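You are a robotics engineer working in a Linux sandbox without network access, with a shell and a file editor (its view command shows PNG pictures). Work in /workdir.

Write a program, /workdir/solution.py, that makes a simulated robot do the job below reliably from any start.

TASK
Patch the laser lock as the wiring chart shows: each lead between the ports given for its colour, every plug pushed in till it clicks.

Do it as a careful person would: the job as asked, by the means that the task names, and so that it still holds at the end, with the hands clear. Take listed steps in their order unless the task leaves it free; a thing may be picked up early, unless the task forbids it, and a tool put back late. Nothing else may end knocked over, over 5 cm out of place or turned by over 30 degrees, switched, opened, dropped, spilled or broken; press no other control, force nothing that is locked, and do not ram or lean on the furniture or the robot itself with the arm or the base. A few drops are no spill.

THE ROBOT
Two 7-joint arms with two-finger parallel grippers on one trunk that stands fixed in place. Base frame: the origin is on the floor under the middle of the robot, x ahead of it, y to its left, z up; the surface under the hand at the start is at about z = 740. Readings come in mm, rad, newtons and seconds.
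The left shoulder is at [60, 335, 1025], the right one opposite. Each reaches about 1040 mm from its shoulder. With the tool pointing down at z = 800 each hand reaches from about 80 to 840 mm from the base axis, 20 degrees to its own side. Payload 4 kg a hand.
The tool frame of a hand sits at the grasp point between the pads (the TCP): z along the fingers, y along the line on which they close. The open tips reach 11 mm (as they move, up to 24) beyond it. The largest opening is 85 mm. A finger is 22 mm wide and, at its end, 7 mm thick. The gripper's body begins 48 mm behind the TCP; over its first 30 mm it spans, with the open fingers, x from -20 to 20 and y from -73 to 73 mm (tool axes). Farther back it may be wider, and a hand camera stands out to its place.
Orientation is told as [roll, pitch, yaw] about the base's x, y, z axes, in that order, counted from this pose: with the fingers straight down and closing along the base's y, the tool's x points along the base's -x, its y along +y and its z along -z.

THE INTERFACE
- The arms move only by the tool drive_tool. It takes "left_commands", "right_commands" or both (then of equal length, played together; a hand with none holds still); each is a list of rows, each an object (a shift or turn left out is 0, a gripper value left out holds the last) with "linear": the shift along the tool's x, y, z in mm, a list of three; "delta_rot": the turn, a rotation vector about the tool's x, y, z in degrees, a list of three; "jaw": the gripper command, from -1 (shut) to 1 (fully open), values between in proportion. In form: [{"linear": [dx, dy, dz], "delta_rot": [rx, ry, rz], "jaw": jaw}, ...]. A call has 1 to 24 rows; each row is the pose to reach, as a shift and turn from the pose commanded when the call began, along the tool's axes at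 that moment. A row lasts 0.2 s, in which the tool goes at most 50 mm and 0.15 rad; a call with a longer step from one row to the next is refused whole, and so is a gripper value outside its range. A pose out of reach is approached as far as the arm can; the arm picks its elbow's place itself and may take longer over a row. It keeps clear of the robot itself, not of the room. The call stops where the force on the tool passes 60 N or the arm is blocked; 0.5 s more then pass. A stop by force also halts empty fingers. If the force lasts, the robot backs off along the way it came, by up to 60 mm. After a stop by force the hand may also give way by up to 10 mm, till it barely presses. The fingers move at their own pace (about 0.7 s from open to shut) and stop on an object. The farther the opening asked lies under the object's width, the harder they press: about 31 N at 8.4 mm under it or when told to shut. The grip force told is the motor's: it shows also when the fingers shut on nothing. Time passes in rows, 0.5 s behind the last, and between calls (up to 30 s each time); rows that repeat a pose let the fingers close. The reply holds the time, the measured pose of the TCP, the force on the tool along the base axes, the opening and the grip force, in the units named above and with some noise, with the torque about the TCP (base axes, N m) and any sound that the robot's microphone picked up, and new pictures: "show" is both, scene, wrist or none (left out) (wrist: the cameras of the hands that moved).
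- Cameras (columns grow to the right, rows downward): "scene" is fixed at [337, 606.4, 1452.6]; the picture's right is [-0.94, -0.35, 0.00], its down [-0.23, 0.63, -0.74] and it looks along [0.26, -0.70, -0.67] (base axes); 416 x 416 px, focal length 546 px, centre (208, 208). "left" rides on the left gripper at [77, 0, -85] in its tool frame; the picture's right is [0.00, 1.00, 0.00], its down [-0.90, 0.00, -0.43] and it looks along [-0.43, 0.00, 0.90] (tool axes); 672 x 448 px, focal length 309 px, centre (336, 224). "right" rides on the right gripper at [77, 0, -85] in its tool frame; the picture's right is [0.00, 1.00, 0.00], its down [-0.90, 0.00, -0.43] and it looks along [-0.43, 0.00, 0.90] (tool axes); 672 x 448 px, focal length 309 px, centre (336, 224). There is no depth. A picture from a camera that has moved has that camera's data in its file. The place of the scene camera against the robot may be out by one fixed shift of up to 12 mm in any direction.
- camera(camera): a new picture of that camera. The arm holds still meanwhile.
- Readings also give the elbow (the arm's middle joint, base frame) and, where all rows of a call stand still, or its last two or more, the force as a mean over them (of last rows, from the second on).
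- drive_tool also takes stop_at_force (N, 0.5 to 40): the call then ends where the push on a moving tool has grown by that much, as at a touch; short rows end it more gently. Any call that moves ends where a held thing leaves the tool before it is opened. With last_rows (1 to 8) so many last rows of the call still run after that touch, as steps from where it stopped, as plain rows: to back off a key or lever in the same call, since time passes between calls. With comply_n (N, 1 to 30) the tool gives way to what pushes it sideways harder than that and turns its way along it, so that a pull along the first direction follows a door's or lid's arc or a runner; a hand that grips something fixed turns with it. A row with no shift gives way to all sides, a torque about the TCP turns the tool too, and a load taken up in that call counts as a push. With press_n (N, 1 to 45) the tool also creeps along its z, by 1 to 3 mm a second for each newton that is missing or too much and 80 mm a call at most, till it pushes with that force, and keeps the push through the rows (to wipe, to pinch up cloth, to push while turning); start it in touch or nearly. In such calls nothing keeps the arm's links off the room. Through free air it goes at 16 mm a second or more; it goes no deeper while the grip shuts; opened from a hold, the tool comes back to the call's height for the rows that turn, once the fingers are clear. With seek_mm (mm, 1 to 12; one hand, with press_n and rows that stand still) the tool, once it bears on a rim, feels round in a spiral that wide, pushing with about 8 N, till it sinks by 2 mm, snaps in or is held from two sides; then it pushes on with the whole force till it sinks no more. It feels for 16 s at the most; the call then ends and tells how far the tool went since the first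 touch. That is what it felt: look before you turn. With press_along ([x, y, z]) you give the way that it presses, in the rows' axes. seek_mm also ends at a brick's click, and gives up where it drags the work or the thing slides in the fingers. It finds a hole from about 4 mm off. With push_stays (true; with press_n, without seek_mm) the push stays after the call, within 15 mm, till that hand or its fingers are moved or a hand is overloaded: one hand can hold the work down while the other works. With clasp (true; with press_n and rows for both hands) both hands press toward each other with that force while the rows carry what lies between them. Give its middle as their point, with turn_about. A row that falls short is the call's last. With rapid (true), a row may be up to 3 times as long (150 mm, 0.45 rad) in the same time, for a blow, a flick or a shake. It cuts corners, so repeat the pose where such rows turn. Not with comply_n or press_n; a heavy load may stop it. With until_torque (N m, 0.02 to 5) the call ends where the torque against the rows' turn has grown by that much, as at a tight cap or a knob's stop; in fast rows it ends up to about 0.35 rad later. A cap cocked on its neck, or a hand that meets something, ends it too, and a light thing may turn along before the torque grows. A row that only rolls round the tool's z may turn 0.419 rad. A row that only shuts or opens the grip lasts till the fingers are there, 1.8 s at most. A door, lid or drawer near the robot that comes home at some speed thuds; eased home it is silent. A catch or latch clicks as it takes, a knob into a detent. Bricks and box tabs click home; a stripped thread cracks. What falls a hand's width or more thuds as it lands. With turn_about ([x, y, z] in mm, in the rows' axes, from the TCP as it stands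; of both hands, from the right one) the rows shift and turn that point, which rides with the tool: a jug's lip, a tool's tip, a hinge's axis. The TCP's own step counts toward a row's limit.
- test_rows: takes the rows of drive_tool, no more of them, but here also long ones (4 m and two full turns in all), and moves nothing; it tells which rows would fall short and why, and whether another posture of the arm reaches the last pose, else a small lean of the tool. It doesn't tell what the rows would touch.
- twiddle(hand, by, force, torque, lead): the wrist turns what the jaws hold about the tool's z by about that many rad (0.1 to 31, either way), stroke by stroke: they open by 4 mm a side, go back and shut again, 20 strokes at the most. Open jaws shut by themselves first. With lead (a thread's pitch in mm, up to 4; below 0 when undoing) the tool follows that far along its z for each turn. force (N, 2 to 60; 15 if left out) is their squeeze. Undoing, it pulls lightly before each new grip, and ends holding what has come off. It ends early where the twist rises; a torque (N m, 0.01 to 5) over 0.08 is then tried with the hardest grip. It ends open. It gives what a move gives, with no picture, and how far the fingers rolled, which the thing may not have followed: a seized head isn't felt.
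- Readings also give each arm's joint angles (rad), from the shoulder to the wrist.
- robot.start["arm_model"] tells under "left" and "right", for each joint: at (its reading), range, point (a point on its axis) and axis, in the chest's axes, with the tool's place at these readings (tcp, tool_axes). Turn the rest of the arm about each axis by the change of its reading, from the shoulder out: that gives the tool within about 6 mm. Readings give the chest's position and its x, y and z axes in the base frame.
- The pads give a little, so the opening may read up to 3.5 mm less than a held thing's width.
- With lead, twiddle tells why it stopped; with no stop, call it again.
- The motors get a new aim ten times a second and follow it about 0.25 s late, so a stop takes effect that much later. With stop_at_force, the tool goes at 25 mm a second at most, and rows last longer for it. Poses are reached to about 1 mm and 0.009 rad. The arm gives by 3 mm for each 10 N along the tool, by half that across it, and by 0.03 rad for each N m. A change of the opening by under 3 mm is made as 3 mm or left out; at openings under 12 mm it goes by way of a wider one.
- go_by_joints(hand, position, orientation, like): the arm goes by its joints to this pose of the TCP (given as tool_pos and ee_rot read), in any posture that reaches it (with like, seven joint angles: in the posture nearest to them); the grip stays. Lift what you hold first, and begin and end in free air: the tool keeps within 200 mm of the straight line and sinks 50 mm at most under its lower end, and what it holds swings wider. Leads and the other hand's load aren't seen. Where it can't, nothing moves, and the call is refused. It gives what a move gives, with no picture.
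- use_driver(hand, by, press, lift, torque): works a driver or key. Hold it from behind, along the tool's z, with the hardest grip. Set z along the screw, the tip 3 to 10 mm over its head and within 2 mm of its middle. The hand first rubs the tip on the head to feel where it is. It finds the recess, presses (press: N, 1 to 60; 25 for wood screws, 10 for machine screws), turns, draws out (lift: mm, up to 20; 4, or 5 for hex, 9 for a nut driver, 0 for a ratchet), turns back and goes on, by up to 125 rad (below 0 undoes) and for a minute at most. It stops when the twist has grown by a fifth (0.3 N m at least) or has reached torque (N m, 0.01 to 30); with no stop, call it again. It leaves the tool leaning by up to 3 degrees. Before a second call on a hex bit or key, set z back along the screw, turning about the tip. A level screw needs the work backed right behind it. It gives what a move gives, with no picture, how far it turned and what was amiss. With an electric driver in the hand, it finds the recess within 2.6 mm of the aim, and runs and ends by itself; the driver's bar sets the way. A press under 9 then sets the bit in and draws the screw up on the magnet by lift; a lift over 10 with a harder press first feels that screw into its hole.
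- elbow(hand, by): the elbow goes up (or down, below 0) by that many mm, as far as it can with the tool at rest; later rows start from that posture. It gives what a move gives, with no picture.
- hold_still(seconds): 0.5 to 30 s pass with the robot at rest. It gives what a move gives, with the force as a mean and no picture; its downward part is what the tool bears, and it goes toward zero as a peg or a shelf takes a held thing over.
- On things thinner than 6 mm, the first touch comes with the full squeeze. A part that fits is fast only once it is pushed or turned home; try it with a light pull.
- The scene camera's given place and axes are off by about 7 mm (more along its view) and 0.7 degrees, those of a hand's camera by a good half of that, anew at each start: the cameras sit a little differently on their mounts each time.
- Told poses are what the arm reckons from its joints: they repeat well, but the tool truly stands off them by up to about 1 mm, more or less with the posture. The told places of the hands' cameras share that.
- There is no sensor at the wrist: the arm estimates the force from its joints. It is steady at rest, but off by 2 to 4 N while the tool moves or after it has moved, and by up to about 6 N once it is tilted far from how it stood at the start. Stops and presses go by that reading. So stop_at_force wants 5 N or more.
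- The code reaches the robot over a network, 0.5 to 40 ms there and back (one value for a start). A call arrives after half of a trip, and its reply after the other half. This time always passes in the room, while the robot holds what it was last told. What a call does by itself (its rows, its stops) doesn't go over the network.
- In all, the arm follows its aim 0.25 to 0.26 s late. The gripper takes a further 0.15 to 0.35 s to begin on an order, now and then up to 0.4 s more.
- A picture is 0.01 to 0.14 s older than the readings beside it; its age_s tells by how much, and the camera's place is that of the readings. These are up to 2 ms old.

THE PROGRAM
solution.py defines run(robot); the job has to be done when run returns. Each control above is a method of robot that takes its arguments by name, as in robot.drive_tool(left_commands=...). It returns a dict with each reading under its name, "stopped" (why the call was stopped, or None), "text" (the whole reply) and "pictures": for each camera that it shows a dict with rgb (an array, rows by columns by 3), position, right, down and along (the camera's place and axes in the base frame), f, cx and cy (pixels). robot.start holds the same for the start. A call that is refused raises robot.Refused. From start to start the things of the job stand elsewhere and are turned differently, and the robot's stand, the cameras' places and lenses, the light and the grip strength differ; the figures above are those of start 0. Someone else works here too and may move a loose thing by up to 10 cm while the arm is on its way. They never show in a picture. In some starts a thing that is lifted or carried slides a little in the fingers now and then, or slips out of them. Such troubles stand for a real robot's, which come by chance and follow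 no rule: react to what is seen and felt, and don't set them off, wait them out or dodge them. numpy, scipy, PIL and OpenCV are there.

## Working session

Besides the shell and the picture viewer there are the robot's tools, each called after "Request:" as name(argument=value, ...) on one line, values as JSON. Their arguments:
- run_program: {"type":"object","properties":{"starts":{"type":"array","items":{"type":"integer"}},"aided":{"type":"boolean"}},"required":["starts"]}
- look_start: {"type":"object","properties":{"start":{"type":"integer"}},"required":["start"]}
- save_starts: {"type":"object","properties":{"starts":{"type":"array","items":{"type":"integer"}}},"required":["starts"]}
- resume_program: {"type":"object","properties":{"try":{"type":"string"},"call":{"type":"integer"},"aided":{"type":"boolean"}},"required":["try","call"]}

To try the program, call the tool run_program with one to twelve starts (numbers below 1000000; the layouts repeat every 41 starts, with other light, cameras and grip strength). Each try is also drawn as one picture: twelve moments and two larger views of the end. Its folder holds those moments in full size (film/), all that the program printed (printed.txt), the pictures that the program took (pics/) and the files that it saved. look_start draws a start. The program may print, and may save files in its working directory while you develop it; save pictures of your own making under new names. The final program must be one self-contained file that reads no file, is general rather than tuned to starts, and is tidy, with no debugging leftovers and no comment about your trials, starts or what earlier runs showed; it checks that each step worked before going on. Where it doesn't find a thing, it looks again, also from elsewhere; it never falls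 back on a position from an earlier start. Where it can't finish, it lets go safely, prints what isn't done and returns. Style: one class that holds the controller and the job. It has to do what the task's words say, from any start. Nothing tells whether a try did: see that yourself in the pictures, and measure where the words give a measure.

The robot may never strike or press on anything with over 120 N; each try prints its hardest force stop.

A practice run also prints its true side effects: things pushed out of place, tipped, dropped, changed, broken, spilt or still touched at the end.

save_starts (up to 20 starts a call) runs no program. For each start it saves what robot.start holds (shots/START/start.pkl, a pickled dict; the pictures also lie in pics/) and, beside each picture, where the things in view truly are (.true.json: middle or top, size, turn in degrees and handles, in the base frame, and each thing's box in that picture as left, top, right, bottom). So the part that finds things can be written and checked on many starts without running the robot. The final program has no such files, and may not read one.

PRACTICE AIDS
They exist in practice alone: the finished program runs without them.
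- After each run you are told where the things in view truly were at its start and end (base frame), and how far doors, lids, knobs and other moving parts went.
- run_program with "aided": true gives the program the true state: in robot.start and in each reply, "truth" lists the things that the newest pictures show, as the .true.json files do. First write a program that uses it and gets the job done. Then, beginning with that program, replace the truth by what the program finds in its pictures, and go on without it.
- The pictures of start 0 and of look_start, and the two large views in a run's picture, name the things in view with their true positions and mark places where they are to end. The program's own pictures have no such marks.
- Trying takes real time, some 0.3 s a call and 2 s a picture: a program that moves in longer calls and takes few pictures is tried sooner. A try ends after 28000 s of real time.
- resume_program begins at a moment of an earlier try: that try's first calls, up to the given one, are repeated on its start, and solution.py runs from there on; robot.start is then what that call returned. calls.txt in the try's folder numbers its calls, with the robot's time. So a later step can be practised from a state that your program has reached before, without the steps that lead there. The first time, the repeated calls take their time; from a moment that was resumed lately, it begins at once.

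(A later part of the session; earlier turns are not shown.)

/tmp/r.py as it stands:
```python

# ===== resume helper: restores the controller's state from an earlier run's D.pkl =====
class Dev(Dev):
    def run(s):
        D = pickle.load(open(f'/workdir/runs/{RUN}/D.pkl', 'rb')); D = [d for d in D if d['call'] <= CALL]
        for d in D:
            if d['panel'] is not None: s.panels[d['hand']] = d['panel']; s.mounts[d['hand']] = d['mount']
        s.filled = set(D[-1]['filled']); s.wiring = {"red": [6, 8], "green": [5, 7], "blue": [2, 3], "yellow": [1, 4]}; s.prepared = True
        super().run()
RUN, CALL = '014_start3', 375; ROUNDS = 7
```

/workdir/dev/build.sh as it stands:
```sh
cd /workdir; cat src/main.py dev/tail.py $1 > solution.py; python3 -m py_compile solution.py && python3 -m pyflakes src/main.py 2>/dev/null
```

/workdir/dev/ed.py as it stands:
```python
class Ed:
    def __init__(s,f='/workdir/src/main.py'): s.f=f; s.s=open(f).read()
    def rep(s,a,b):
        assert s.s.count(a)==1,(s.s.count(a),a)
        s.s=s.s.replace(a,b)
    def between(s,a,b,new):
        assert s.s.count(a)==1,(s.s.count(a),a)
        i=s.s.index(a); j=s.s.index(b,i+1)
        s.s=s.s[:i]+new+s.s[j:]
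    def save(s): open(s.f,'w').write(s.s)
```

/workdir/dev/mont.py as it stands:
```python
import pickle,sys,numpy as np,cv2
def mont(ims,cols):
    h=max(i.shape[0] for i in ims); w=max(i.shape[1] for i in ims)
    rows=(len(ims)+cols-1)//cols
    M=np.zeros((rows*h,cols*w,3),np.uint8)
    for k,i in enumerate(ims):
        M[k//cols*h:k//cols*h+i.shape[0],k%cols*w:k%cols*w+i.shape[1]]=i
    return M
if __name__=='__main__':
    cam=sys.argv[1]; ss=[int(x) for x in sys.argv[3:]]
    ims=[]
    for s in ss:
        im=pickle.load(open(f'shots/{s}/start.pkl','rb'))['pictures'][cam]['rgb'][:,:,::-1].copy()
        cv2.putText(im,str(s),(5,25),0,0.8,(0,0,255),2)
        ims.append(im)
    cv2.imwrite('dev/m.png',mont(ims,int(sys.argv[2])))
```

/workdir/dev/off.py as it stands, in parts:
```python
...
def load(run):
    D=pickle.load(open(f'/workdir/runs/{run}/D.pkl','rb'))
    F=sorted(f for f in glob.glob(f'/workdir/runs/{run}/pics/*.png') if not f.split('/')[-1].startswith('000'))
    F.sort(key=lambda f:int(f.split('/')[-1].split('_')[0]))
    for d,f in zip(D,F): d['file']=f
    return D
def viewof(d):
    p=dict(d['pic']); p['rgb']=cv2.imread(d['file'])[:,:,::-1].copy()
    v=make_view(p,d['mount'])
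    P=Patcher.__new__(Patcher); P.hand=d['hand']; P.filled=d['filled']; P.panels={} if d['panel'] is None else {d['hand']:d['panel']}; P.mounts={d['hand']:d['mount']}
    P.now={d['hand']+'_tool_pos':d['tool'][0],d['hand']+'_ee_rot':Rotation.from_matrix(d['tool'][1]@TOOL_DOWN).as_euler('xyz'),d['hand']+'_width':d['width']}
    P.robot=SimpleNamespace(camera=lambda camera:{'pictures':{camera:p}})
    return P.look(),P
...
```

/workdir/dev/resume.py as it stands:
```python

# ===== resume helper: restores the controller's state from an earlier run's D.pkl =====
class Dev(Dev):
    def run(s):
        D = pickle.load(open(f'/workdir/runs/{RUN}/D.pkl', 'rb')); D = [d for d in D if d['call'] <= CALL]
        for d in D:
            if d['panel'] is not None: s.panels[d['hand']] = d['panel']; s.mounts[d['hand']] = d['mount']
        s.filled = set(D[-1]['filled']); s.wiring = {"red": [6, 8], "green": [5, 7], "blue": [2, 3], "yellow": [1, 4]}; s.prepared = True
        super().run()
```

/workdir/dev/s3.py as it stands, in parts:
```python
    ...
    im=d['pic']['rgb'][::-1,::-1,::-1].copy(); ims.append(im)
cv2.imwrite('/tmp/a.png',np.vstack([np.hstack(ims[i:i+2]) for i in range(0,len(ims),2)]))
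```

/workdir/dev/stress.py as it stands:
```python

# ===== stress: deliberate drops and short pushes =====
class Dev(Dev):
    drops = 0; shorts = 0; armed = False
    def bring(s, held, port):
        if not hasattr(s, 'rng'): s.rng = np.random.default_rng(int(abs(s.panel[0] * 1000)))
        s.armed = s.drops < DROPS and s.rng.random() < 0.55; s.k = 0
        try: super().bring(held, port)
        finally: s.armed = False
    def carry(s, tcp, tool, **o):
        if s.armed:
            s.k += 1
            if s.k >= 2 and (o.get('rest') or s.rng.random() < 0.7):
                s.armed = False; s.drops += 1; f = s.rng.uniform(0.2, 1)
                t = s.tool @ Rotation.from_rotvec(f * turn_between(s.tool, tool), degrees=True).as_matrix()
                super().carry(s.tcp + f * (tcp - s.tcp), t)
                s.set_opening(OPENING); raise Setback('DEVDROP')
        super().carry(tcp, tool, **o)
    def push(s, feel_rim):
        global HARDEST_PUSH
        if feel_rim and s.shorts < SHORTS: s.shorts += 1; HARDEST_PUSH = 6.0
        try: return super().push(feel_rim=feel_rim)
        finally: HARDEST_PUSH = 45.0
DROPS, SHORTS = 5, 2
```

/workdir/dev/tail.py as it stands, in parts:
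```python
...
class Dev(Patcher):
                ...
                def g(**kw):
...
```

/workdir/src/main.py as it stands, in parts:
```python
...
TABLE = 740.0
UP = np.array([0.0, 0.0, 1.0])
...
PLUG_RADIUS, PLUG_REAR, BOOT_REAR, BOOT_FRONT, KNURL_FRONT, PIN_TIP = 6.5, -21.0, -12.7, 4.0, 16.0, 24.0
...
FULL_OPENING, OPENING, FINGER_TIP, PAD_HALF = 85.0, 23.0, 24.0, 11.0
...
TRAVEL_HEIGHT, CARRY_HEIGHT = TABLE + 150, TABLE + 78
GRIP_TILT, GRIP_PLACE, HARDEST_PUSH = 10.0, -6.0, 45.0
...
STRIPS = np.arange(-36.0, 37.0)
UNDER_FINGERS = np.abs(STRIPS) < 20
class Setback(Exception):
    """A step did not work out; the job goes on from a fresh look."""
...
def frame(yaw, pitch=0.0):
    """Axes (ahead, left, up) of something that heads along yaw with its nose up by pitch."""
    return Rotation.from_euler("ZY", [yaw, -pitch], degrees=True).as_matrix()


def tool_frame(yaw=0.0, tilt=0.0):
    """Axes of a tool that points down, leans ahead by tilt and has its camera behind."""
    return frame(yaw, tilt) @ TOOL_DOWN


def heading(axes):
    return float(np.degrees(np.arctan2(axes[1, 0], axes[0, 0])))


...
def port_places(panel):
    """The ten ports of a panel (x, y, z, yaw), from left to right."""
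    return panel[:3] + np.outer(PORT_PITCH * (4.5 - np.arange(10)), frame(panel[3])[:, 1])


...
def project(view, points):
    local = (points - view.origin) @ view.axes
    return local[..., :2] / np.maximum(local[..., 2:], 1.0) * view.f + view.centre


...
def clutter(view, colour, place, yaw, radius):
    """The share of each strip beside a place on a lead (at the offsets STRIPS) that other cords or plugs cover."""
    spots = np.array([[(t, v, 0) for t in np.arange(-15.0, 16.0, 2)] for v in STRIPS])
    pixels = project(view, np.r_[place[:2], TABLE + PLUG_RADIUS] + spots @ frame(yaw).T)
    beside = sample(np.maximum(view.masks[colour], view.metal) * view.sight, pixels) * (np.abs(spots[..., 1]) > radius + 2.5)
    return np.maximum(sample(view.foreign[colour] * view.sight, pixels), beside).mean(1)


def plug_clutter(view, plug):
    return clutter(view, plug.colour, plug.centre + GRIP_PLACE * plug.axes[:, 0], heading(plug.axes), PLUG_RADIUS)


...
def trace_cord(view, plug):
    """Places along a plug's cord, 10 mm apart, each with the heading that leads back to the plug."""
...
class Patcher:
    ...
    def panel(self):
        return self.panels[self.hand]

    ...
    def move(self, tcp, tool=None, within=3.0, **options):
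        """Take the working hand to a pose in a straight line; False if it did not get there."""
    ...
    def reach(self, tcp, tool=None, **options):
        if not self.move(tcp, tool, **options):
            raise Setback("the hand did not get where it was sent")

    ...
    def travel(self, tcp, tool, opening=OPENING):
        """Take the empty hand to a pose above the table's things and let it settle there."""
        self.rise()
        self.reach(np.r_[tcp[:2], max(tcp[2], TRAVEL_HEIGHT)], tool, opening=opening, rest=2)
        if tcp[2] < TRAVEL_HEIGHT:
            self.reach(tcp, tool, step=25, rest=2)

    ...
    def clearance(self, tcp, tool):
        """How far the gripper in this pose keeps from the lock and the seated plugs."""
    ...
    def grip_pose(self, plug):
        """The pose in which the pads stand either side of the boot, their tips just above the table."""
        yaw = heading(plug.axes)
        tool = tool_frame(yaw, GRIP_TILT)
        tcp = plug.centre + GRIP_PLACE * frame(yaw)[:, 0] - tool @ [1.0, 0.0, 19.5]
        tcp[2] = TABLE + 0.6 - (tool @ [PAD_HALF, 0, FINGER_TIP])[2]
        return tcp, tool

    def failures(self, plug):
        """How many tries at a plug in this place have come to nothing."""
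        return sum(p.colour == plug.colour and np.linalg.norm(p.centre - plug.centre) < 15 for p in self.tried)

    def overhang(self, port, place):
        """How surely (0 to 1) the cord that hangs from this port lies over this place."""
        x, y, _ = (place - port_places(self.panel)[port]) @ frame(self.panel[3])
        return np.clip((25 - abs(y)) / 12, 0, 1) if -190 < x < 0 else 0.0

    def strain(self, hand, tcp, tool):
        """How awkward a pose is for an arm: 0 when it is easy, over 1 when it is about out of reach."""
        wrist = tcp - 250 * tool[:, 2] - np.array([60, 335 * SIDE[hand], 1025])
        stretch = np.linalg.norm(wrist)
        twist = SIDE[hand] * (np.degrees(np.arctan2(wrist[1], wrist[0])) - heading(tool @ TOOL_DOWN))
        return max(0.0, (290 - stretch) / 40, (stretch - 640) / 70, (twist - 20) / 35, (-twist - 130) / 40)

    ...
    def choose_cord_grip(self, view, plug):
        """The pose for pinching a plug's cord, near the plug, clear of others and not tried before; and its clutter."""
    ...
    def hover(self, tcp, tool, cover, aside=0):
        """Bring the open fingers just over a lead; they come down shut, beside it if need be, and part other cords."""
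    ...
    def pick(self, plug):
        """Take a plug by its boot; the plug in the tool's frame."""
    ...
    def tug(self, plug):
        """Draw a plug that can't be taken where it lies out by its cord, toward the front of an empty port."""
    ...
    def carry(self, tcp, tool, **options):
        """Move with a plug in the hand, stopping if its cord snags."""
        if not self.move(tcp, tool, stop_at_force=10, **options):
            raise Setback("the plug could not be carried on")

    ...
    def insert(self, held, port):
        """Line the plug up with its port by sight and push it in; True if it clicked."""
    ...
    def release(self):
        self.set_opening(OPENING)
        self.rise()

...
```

Request:
resume_program(try="014_start3", call=375)

```text
start 3: the program ran to its end; ended at 803 s after 121 calls; force stops 0; side effects: none; picture: runs/016_start3/film.png
truly, at the start (base frame, mm): yellow patch lead middle [295.0, -6.0, 743.0]; yellow plug middle [367.0, 83.0, 746.0], turned -56.0 degrees; yellow plug middle [404.0, 28.0, 746.0], turned -56.0 degrees; blue patch lead middle [303.0, 177.0, 743.0]; blue plug middle [402.0, 235.0, 746.0], turned -76.0 degrees; blue plug middle [418.0, 171.0, 746.0], turned -76.0 degrees; green patch lead middle [248.0, -186.0, 743.0]; green plug middle [359.0, -177.0, 746.0], turned -101.0 degrees; green plug middle [352.0, -234.0, 746.0], turned -99.0 degrees; red patch lead middle [292.0, -111.0, 744.0]; red plug middle [394.0, -57.0, 746.0], turned -77.0 degrees; red plug middle [406.0, -120.0, 746.0], turned -80.0 degrees; coil spacer middle [530.0, -387.0, 779.0], turned -90.0 degrees; wiring chart middle [767.0, -139.0, 898.0], turned -90.0 degrees; coil spacer middle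 [530.0, -435.0, 779.0], turned -90.0 degrees; lock chassis middle [567.0, 30.0, 790.0], turned -90.0 degrees
truly, at the end (base frame, mm): yellow patch lead middle [381.0, 124.0, 762.0]; yellow plug middle [486.0, 192.0, 782.0], turned -90.0 degrees; yellow plug middle [485.0, 54.0, 782.0], turned -91.0 degrees; blue patch lead middle [377.0, 208.0, 756.0]; blue plug middle [484.0, 146.0, 781.0], turned -91.0 degrees; blue plug middle [429.0, 155.0, 749.0], turned -148.0 degrees; green patch lead middle [377.0, -38.0, 764.0]; green plug middle [484.0, 8.0, 782.0], turned -90.0 degrees; green plug middle [484.0, -84.0, 782.0], turned -90.0 degrees; red patch lead middle [378.0, -77.0, 762.0]; red plug middle [484.0, -38.0, 781.0], turned -91.0 degrees; red plug middle [484.0, -130.0, 782.0], turned -91.0 degrees; heat shield middle [490.0, 435.0, 797.0], turned -90.0 degrees; coil spacer middle [530.0, -387.0, 779.0], turned -90.0 degrees; coil spacer middle [530.0, -435.0, 779.0], turned -90.0 degrees; coil spacer middle [530.0, -483.0, 779.0], turned -90.0 degrees
7 filled; t 803.3 ; notes 7
```

```bash
cd /workdir; python3 dev/sum.py 016 | cut -c1-200; sed -i 's/    for d,f in zip(D,F): d/    for d,f in zip(D,F[-len(D):]): d/' dev/off.py; grep "LOOK" runs/016_start3/log.txt | awk '{print $1,$3}' | grep -v survey | tr '\n' ' '; grep -E "#(9|1[0-9]|2[0-2]) drive" runs/016_start3/log.txt | sed 's/ q\[.*\]//' | cut -c1-130
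```

```text
== 016_start3
 F1/0.3
 #6 b[453, 129] y-26 s0.98 c0.02 ->3l TUG STOP#14 !#15 the fingers missed the blue cord. F1/0.3
 #28 b[456, 151] y-25 s0.90 c0.02 ->3l TUG !#40 the fingers missed the blue cord. F1/0.4
 #46 b[443, 129] y-67 s1.00 c0.00 ->3r TUG STOP#54 F1/0.3
 #63 b[417, 160] y-59 s0.91 c0.08 ->3r !#70 the blue plug is no longer where it was. F1/0.4
 #79 b[431, 167] y-61 s0.77 c0.12 ->3r TUG !#88 the fingers missed the blue cord. F1/0.1
 #95 b[418, 156] y-64 s0.83 c0.07 ->3r !#102 the blue plug is no longer where it was. F1/0.4
 #109 b[433, 166] y-53 s0.75 c0.04 ->3r TUG STOP#117 !#118 the fingers missed the blue cord. !#121 Not done: no plug is home in SERVO ERROR
#4 find_panel #9 sight_plug #19 find_panel #31 sight_plug #33 sight_plug #44 find_panel #49 sight_plug #61 find_panel #65 sight_plug #71 pick #75 find_panel #81 sight_plug #93 find_panel #97 sight_plug #103 pick #107 find_panel #111 sight_plug       #10 drive l t617.5 p[410.1, 125.0, 889.8] r[  0.    0.1 -20.2] F[-0.8 -0.8 -0.9] w0.0
      #11 drive l t622.6 p[409.8, 125.3, 775.3] r[  0.    0.1 -20.2] F[-1.2 -1.9  1.3] w0.0
      #12 drive l t623.8 p[415.8, 140.3, 775.3] r[  0.    0.  -20.2] F[-1.2 -1.9 -0.3] w0.0
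      #13 drive l t625.5 p[416.0, 140.4, 775.3] r[  0.    0.  -20.7] F[-0.9 -2.9  0.4] w22.9
      #14 drive l t627.6 p[415.2, 140.1, 764.0] r[  0.    0.1 -20.7] F[-2.5 -2.4  1.8] w22.9 stopped in row 7 (left hand): the for
      #15 drive l t629.2 p[415.1, 140.1, 764.0] r[  0.    0.1 -20.7] F[-1.4 -2.3  1.6] w0.0
      #16 drive l t630.7 p[415.2, 140.3, 764.0] r[  0.    0.1 -20.7] F[-1.2 -2.9  1. ] w22.9
      #17 drive l t632.6 p[414.6, 141.1, 890.1] r[  0.   -0.2 -20.7] F[-1.5 -1.8  0.3] w22.9
      #18 drive l t634.9 p[399.8, 0.3, 980.4] r[ -0.2 -35.3   0.4] F[-1.6 -3.1  0.7] w84.7
      #20 drive l t636.9 p[437.9, 30.8, 1009.4] r[-0.2  0.  -0.3] F[-0.5 -2.4  1.4] w22.9
      #22 drive l t638.5 p[328.2, 29.8, 1009.7] r[-0.2 -0.1  0.2] F[-1.8 -2.4  0.2] w22.9
```

```bash
cd /workdir/dev && cat > s2.py <<'E'
"""zoomed crops around a place: s2.py RUN x y call..."""
import sys
from off import *
D=load(sys.argv[1]); c=np.array([float(sys.argv[2]),float(sys.argv[3]),746]); calls=[int(a) for a in sys.argv[4:]]
ims=[]
for d in D:
    if d['call'] in calls:
        v,_=viewof(d); g=np.stack(np.meshgrid(np.linspace(110,-110,330),np.linspace(90,-190,420)),-1)
        P=c+np.dstack([g[...,1],g[...,0],0*g[...,0]])
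        im=cv2.remap(v.rgb[:,:,::-1].copy(),project(v,P).astype(np.float32),None,cv2.INTER_CUBIC)
        cv2.putText(im,str(d['call']),(4,16),0,.6,(255,255,255),2); ims.append(im)
while len(ims)%4: ims.append(ims[0]*0)
cv2.imwrite('/tmp/a.png',np.vstack([np.hstack(ims[i:i+4]) for i in range(0,len(ims),4)]))
E
python3 s2.py 016_start3 440 140 9 33 49 65 71 81 97 111
```

```text
(no output)
```

View /tmp/a.png

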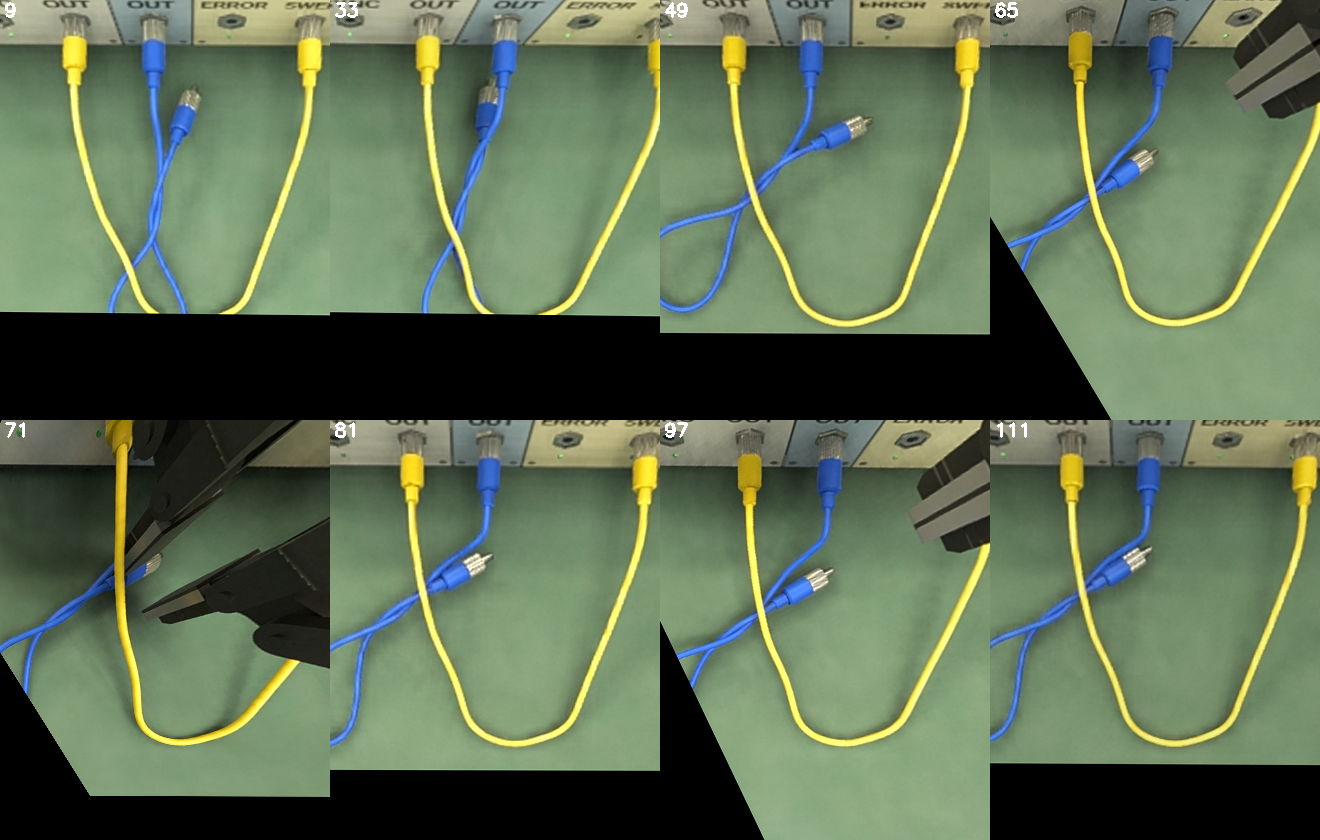

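```bash
cd /workdir && python3 - <<'E'
import sys; sys.path.insert(0,'dev')
from ed import Ed
e=Ed()
e.rep('''            raise Setback("there is no room for the fingers")
''','''            raise Setback("there is no room for the fingers")
        if self.misses % 2:
            # Parting cords can drag the lead along, so after a miss the fingers come straight down.
            cover, aside = 0 * cover, 0
        self.misses += 1
''')
e.rep("        self.tugged = []\n","        self.tugged = []\n        self.misses = 0\n")
e.rep('''        if stuck:
            self.tug(plug)
            return
        held = self.pick(plug)
        self.bring''','''        held = self.tug(plug) if stuck else self.pick(plug)
        self.misses = 0
        if stuck:
            return
        self.bring''')
e.save()
E
(cat dev/resume.py; echo "RUN, CALL = '014_start3', 375; ROUNDS = 9") > /tmp/r.py; bash dev/build.sh /tmp/r.py
```

```text
(no output)
```

Request:
resume_program(try="014_start3", call=375)

```text
start 3: the program ran to its end; ended at 953 s after 230 calls; force stops 0; side effects: none; picture: runs/017_start3/film.png
truly, at the start (base frame, mm): yellow patch lead middle [295.0, -6.0, 743.0]; yellow plug middle [367.0, 83.0, 746.0], turned -56.0 degrees; yellow plug middle [404.0, 28.0, 746.0], turned -56.0 degrees; blue patch lead middle [303.0, 177.0, 743.0]; blue plug middle [402.0, 235.0, 746.0], turned -76.0 degrees; blue plug middle [418.0, 171.0, 746.0], turned -76.0 degrees; green patch lead middle [248.0, -186.0, 743.0]; green plug middle [359.0, -177.0, 746.0], turned -101.0 degrees; green plug middle [352.0, -234.0, 746.0], turned -99.0 degrees; red patch lead middle [292.0, -111.0, 744.0]; red plug middle [394.0, -57.0, 746.0], turned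 -77.0 degrees; red plug middle [406.0, -120.0, 746.0], turned -80.0 degrees; coil spacer middle [530.0, -387.0, 779.0], turned -90.0 degrees; wiring chart middle [767.0, -139.0, 898.0], turned -90.0 degrees; coil spacer middle [530.0, -435.0, 779.0], turned -90.0 degrees; lock chassis middle [567.0, 30.0, 790.0], turned -90.0 degrees
truly, at the end (base frame, mm): yellow patch lead middle [381.0, 124.0, 762.0]; yellow plug middle [486.0, 192.0, 782.0], turned -91.0 degrees; yellow plug middle [485.0, 54.0, 782.0], turned -91.0 degrees; blue patch lead middle [385.0, 217.0, 756.0]; blue plug middle [484.0, 146.0, 782.0], turned -91.0 degrees; blue plug middle [427.0, 154.0, 749.0], turned -160.0 degrees; green patch lead middle [377.0, -38.0, 764.0]; green plug middle [484.0, 8.0, 782.0], turned -90.0 degrees; green plug middle [484.0, -84.0, 782.0], turned -90.0 degrees; red patch lead middle [378.0, -77.0, 762.0]; red plug middle [484.0, -38.0, 781.0], turned -91.0 degrees; red plug middle [484.0, -130.0, 782.0], turned -91.0 degrees; heat shield middle [490.0, 435.0, 797.0], turned -90.0 degrees; coil spacer middle [530.0, -387.0, 779.0], turned -90.0 degrees; coil spacer middle [530.0, -435.0, 779.0], turned -90.0 degrees; coil spacer middle [530.0, -483.0, 779.0], turned -90.0 degrees
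7 filled; t 953.2 ; notes 9
```

```bash
cd /workdir; python3 dev/sum.py 017 | cut -c1-200; grep "LOOK" runs/017_start3/log.txt | awk '{print $1,$3}' | grep -v survey | tr '\n' ' '
```

```text
== 017_start3
 F1/0.5
 #6 b[453, 129] y-26 s0.94 c0.02 ->3l TUG STOP#14 !#15 the fingers missed the blue cord. F1/0.3
 #28 b[455, 150] y-27 s0.92 c0.01 ->3l TUG STOP#37 !#38 the fingers missed the blue cord. F1/0.3
 #51 b[452, 146] y-29 s0.95 c0.00 ->3l TUG STOP#59 !#60 the fingers missed the blue cord. F1/0.2
 #85 b[445, 149] y-61 s0.90 c0.06 ->3r TUG !#90 the blue plug is not where it was seen. F1/0.2
 #116 b[444, 149] y-60 s0.90 c0.06 ->3r TUG STOP#126 !#126 the plug could not be carried on. F1/0.3
 #154 b[432, 145] y-65 s1.00 c0.02 ->3r TUG !#163 the fingers missed the blue cord. F1/0.5
 #189 b[436, 138] y-59 s1.00 c0.00 ->3r TUG STOP#195 F1/0.2
 #204 b[413, 165] y-60 s0.95 c0.07 ->3r STOP#214 !#214 something lies under the fingers at the blue plug. F1/0.3
 #220 b[429, 158] y-73 s0.90 c0.08 ->3r TUG STOP#226 !#227 the fingers missed the blue cord. !#230 Not done: no plug is home in SERVO ERROR
#4 find_panel #9 sight_plug #19 find_panel #31 sight_plug #33 sight_plug #42 find_panel #54 sight_plug #64 find_panel #87 sight_plug #89 sight_plug #91 sight_plug #94 find_panel #118 sight_plug #120 sight_plug #132 find_panel #156 sight_plug #167 find_panel #191 sight_plug #202 find_panel #206 sight_plug #212 pick #218 find_panel #222 sight_plug 
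```

```bash
cd /workdir/dev && grep "LOOK" ../runs/014_start3/log.txt | awk '{print $1,$3}' | awk -F'[# ]' '$2>120 && $2<380' | grep survey | tr '\n' ' '; python3 s2.py 014_start3 440 170 129 158 175 196 221 289 346 375
```

```text
#127 survey #156 survey #175 survey #194 survey #221 survey #239 survey #258 survey #287 survey #316 survey #344 survey #375 survey 
```

View /tmp/a.png

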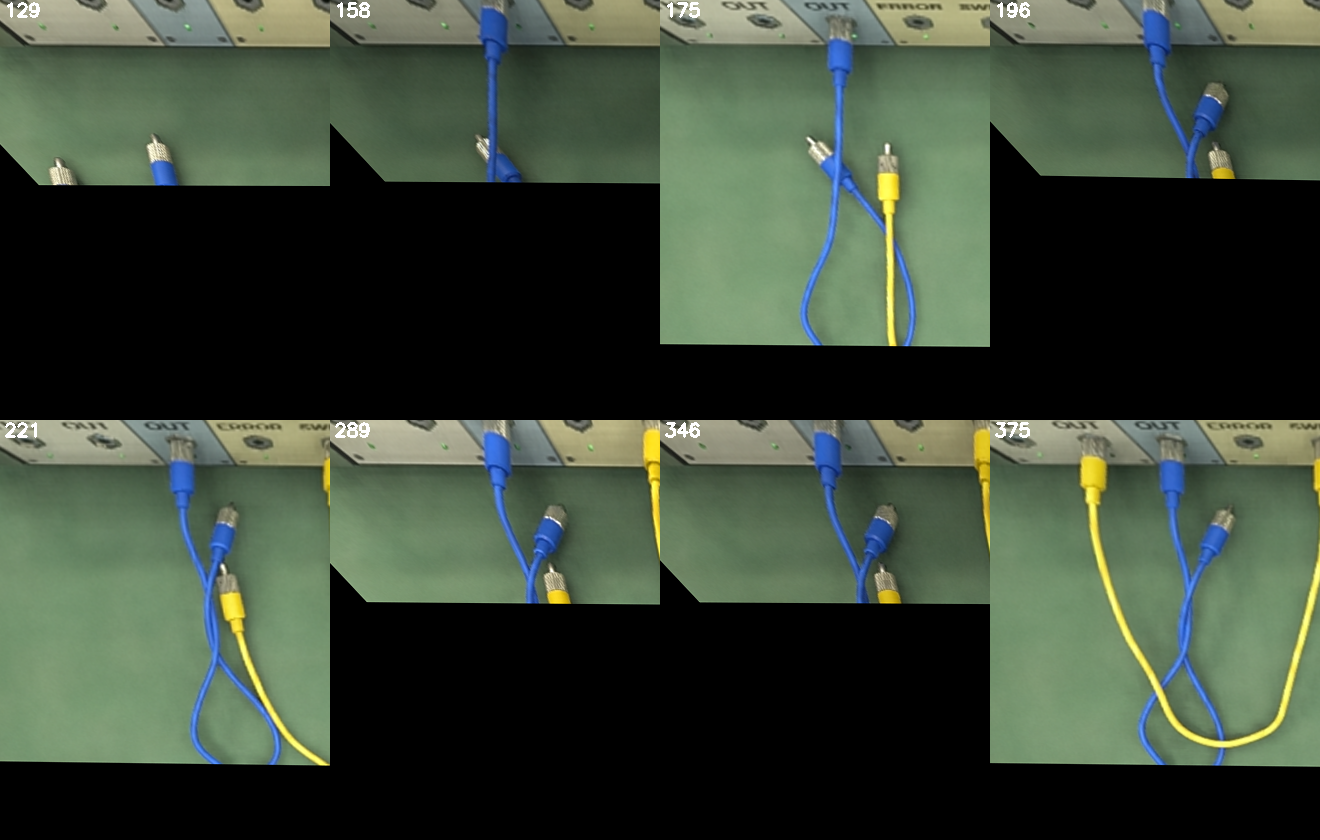

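```bash
cd /workdir && python3 - <<'E'
import sys; sys.path.insert(0,'dev')
from ed import Ed
e=Ed()
e.between("    def grip_pose(self, plug):","    def failures(",'''    def grip_pose(self, plug):
        """The pose in which the pads stand either side of the boot, their tips just above the table.

        Close to the lock the hand leans back further and stands a little askew.
        """
        yaw = heading(plug.axes)
        for tilt, skew in ((GRIP_TILT, 0), (18, 0), (18, -12 * np.sign(yaw))):
            tool = tool_frame(yaw + skew, tilt)
            tcp = plug.centre + GRIP_PLACE * frame(yaw)[:, 0] - tool @ [1.0, 0.0, 19.5]
            tcp[2] = TABLE + 0.6 - (tool @ [PAD_HALF, 0, FINGER_TIP])[2]
            if self.clearance(tcp, tool) > 4:
                break
        return tcp, tool

''')
e.rep("*((-41, 0, y - 7, y + 7,","*((-38, 0, y - 7, y + 7,")
e.between("    def hover(self, tcp, tool, cover, aside=0):","        landing = tcp +",'''    def hover(self, tcp, tool, cover, port):
        """Bring the open fingers just over a lead; they come down shut, beside it if need be, and part other cords.

        They rather come down on the side of the lead's port, so that the lead does not get wound round those cords.
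        """
        offsets = [v for v in range(-26, 27, 2) if self.clearance(tcp + v * tool[:, 1], tool) > 2]
        if 0 not in offsets:
            raise Setback("there is no room for the fingers")
        if self.misses % 2:
            # Parting cords can drag the lead along, so after a miss the fingers come straight down.
            cover = 0 * cover
        self.misses += 1
        toward = (port_places(self.panel)[port] - tcp) @ frame(self.panel[3])[:, 1]
        offset = min(offsets, key=lambda v: cover[np.abs(STRIPS - v) < 11].mean() + 0.002 * abs(v) + 0.03 * (v * toward < 0))
''')
e.rep("    def pick(self, plug):","    def pick(self, plug, port):")
e.rep("tool, plug_clutter(above, plug))","tool, plug_clutter(above, plug), port)")
e.rep("    def tug(self, plug):","    def tug(self, plug, port):")
e.rep("tool, cover, aside=16)","tool, cover, port)")
e.rep("toward the front of an empty port.","toward the front of its port.")
e.rep("        lanes = (np.delete(port_places(self.panel), list(self.filled), axis=0) - tcp) @ axes[:, 1]\n","        aside = np.clip((port_places(self.panel)[port] - tcp) @ axes[:, 1], -30, 30)\n")
e.rep("min(lanes, key=abs).clip(-30, 30) * axes[:, 1]","aside * axes[:, 1]")
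e.rep('''        held = self.tug(plug) if stuck else self.pick(plug)
        self.misses = 0
        if stuck:
            return
        self.bring''','''        if stuck:
            self.tug(plug, port)
            return
        held = self.pick(plug, port)
        self.bring''')
e.rep('''        self.carry(self.tcp + 25 * UP, self.tool, rest=2)
''','''        self.carry(self.tcp + 25 * UP, self.tool, rest=2)
        self.misses = 0
''')
e.rep('''tool_frame(self.panel[3]))
        self.release()

    def measure_held''','''tool_frame(self.panel[3]))
        self.misses = 0
        self.release()

    def measure_held''')
e.save()
E
(cat dev/resume.py; echo "RUN, CALL = '014_start3', 375; ROUNDS = 7") > /tmp/r.py; bash dev/build.sh /tmp/r.py
```

```text
(no output)
```

Request:
resume_program(try="014_start3", call=375)

```text
start 3: the program ran to its end; ended at 900 s after 205 calls; force stops 0; side effects: none; picture: runs/018_start3/film.png
truly, at the start (base frame, mm): yellow patch lead middle [295.0, -6.0, 743.0]; yellow plug middle [367.0, 83.0, 746.0], turned -56.0 degrees; yellow plug middle [404.0, 28.0, 746.0], turned -56.0 degrees; blue patch lead middle [303.0, 177.0, 743.0]; blue plug middle [402.0, 235.0, 746.0], turned -76.0 degrees; blue plug middle [418.0, 171.0, 746.0], turned -76.0 degrees; green patch lead middle [248.0, -186.0, 743.0]; green plug middle [359.0, -177.0, 746.0], turned -101.0 degrees; green plug middle [352.0, -234.0, 746.0], turned -99.0 degrees; red patch lead middle [292.0, -111.0, 744.0]; red plug middle [394.0, -57.0, 746.0], turned -77.0 degrees; red plug middle [406.0, -120.0, 746.0], turned -80.0 degrees; coil spacer middle [530.0, -387.0, 779.0], turned -90.0 degrees; wiring chart middle [767.0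, -139.0, 898.0], turned -90.0 degrees; coil spacer middle [530.0, -435.0, 779.0], turned -90.0 degrees; lock chassis middle [567.0, 30.0, 790.0], turned -90.0 degrees
truly, at the end (base frame, mm): yellow patch lead middle [381.0, 124.0, 762.0]; yellow plug middle [486.0, 192.0, 782.0], turned -90.0 degrees; yellow plug middle [485.0, 54.0, 782.0], turned -91.0 degrees; blue patch lead middle [370.0, 175.0, 753.0]; blue plug middle [484.0, 147.0, 781.0], turned -92.0 degrees; blue plug middle [450.0, 143.0, 748.0], turned -119.0 degrees; green patch lead middle [377.0, -38.0, 764.0]; green plug middle [484.0, 8.0, 782.0], turned -90.0 degrees; green plug middle [484.0, -84.0, 782.0], turned -90.0 degrees; red patch lead middle [378.0, -77.0, 762.0]; red plug middle [484.0, -38.0, 781.0], turned -91.0 degrees; red plug middle [484.0, -130.0, 782.0], turned -91.0 degrees; heat shield middle [490.0, 435.0, 797.0], turned -90.0 degrees; coil spacer middle [530.0, -387.0, 779.0], turned -90.0 degrees; coil spacer middle [530.0, -435.0, 779.0], turned -90.0 degrees; coil spacer middle [530.0, -483.0, 779.0], turned -90.0 degrees
7 filled; t 900.5 ; notes 8
```

```bash
cd /workdir; python3 dev/sum.py 018 | cut -c1-200; grep "LOOK" runs/018_start3/log.txt | awk '{print $1,$3}' | grep -v survey | tr '\n' ' '
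```

```text
== 018_start3
 F1/0.5
 #6 b[453, 129] y-26 s0.94 c0.02 ->3l TUG STOP#14 !#15 the fingers missed the blue cord. F1/0.1
 #21 b[453, 142] y-23 s0.96 c0.07 ->3l TUG STOP#31 !#32 the fingers missed the blue cord. F1/0.4
 #57 b[451, 132] y-24 s1.00 c0.03 ->3l TUG STOP#66 !#66 the plug could not be carried on. F1/0.0
 #91 b[448, 133] y-26 s0.98 c0.04 ->3l TUG STOP#98 !#99 the fingers missed the blue cord. F1/0.1
 #124 b[451, 145] y-22 s0.90 c0.12 ->3l TUG STOP#135 STOP#137 !#137 the plug could not be carried on. F1/0.2
 #164 b[445, 139] y-31 s1.00 c0.04 ->3l TUG STOP#171 !#172 the fingers missed the blue cord. F1/0.4
 #197 b[449, 147] y-27 s0.73 c0.12 ->3l STOP#202 !#202 something is in the way of the fingers. !#205 Not done: no plug is home in SERVO ERROR
#4 find_panel #9 sight_plug #19 find_panel #23 sight_plug #25 sight_plug #27 sight_plug #36 find_panel #60 sight_plug #70 find_panel #94 sight_plug #103 find_panel #127 sight_plug #129 sight_plug #131 sight_plug #143 find_panel #167 sight_plug #176 find_panel #200 sight_plug 
```

```bash
cd /workdir && python3 - <<'E'
import sys; sys.path.insert(0,'dev')
from ed import Ed
e=Ed()
e.between("    def hover(self, tcp, tool, cover, port):","        if not self.move(landing, tool, stop_at_force=7):",'''    def hover(self, plug, port, cover):
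        """Bring the open fingers just over a plug; they come down shut and part the cords that hang over it.

        They rather come down on the side of the plug's port, so that its lead does not get wound round those cords.
        Parting can drag the plug along, so after a miss they come straight down, open.
        """
        tcp, tool = self.grip_pose(plug)
        tcp = tcp + (plug.centre[2] - TABLE + PLUG_RADIUS + 1.5) * UP
        offsets = [v for v in range(-26, 27, 2) if self.clearance(tcp + v * tool[:, 1], tool) > 2]
        if 0 not in offsets:
            raise Setback(f"there is no room for the fingers at the {plug.colour} plug")
        cover, opening = (0 * cover, OPENING) if self.misses % 2 else (cover, 0)
        self.misses += 1
        toward = (port_places(self.panel)[port] - tcp) @ frame(self.panel[3])[:, 1]
        offset = min(offsets, key=lambda v: cover[np.abs(STRIPS - v) < 11].mean() + 0.002 * abs(v) + 0.03 * (v * toward < 0))
        landing = tcp + (offset * tool[:, 1] if offset else 4 * UP)
        self.travel(np.r_[landing[:2], TRAVEL_HEIGHT], tool, opening)
''')
e.rep('''raise Setback("something is in the way of the fingers")''','''raise Setback(f"something is in the way over the {plug.colour} plug")''')
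e.rep('''        tcp, tool = self.grip_pose(plug)
        self.hover(tcp + (plug.centre[2] - TABLE + PLUG_RADIUS + 1.5) * UP, tool, plug_clutter(above, plug), port)
''','''        self.hover(plug, port, plug_clutter(above, plug))
''')
e.rep('''        tcp, tool, cover = self.choose_cord_grip(view, plug)
        self.tugged.append(tcp)
        self.hover(tcp + 11 * UP, tool, cover, port)
''','''        tcp, tool = self.choose_cord_grip(view, plug)
        self.tugged.append(tcp)
        self.travel(np.r_[tcp[:2], TRAVEL_HEIGHT], tool)
        self.reach(tcp + 12 * UP, tool, stop_at_force=7)
''')
e.rep('''tool_frame(self.panel[3]))
        self.misses = 0
        self.release()''','''tool_frame(self.panel[3]))
        self.release()''')
e.between("    def choose_cord_grip(","        if not options:\n            raise Setback(f\"the {plug.colour} plug's cord",'''    def choose_cord_grip(self, view, plug):
        """The pose for pinching a plug's cord: near the plug, clear of other cords and not tried before."""
        options = []
        for index, (place, yaw) in enumerate(trace_cord(view, plug)):
            tcp = np.r_[place[:2], TABLE + FINGER_TIP]
            cost = (clutter(view, plug.colour, place, yaw, 2.5)[UNDER_FINGERS].mean() + 0.01 * index
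                    + 0.05 * sum(self.overhang(port, place) for port in self.filled)
                    + 0.2 * sum(np.linalg.norm(tcp - old) < 15 for old in self.tugged))
            for skew in (0, -25, 25):
                tool = tool_frame((yaw + 90) % 180 - 90 + skew)
                if self.clearance(tcp, tool) > 6:
                    options.append((cost + 0.001 * abs(skew) + self.strain(self.hand, tcp, tool) ** 2, tcp, tool))
''')
e.save()
E
sed -i 's/^DROPS, SHORTS = 5, 2/DROPS, SHORTS = 5, 1/' dev/stress.py; bash dev/build.sh dev/stress.py
```

```text
(no output)
```

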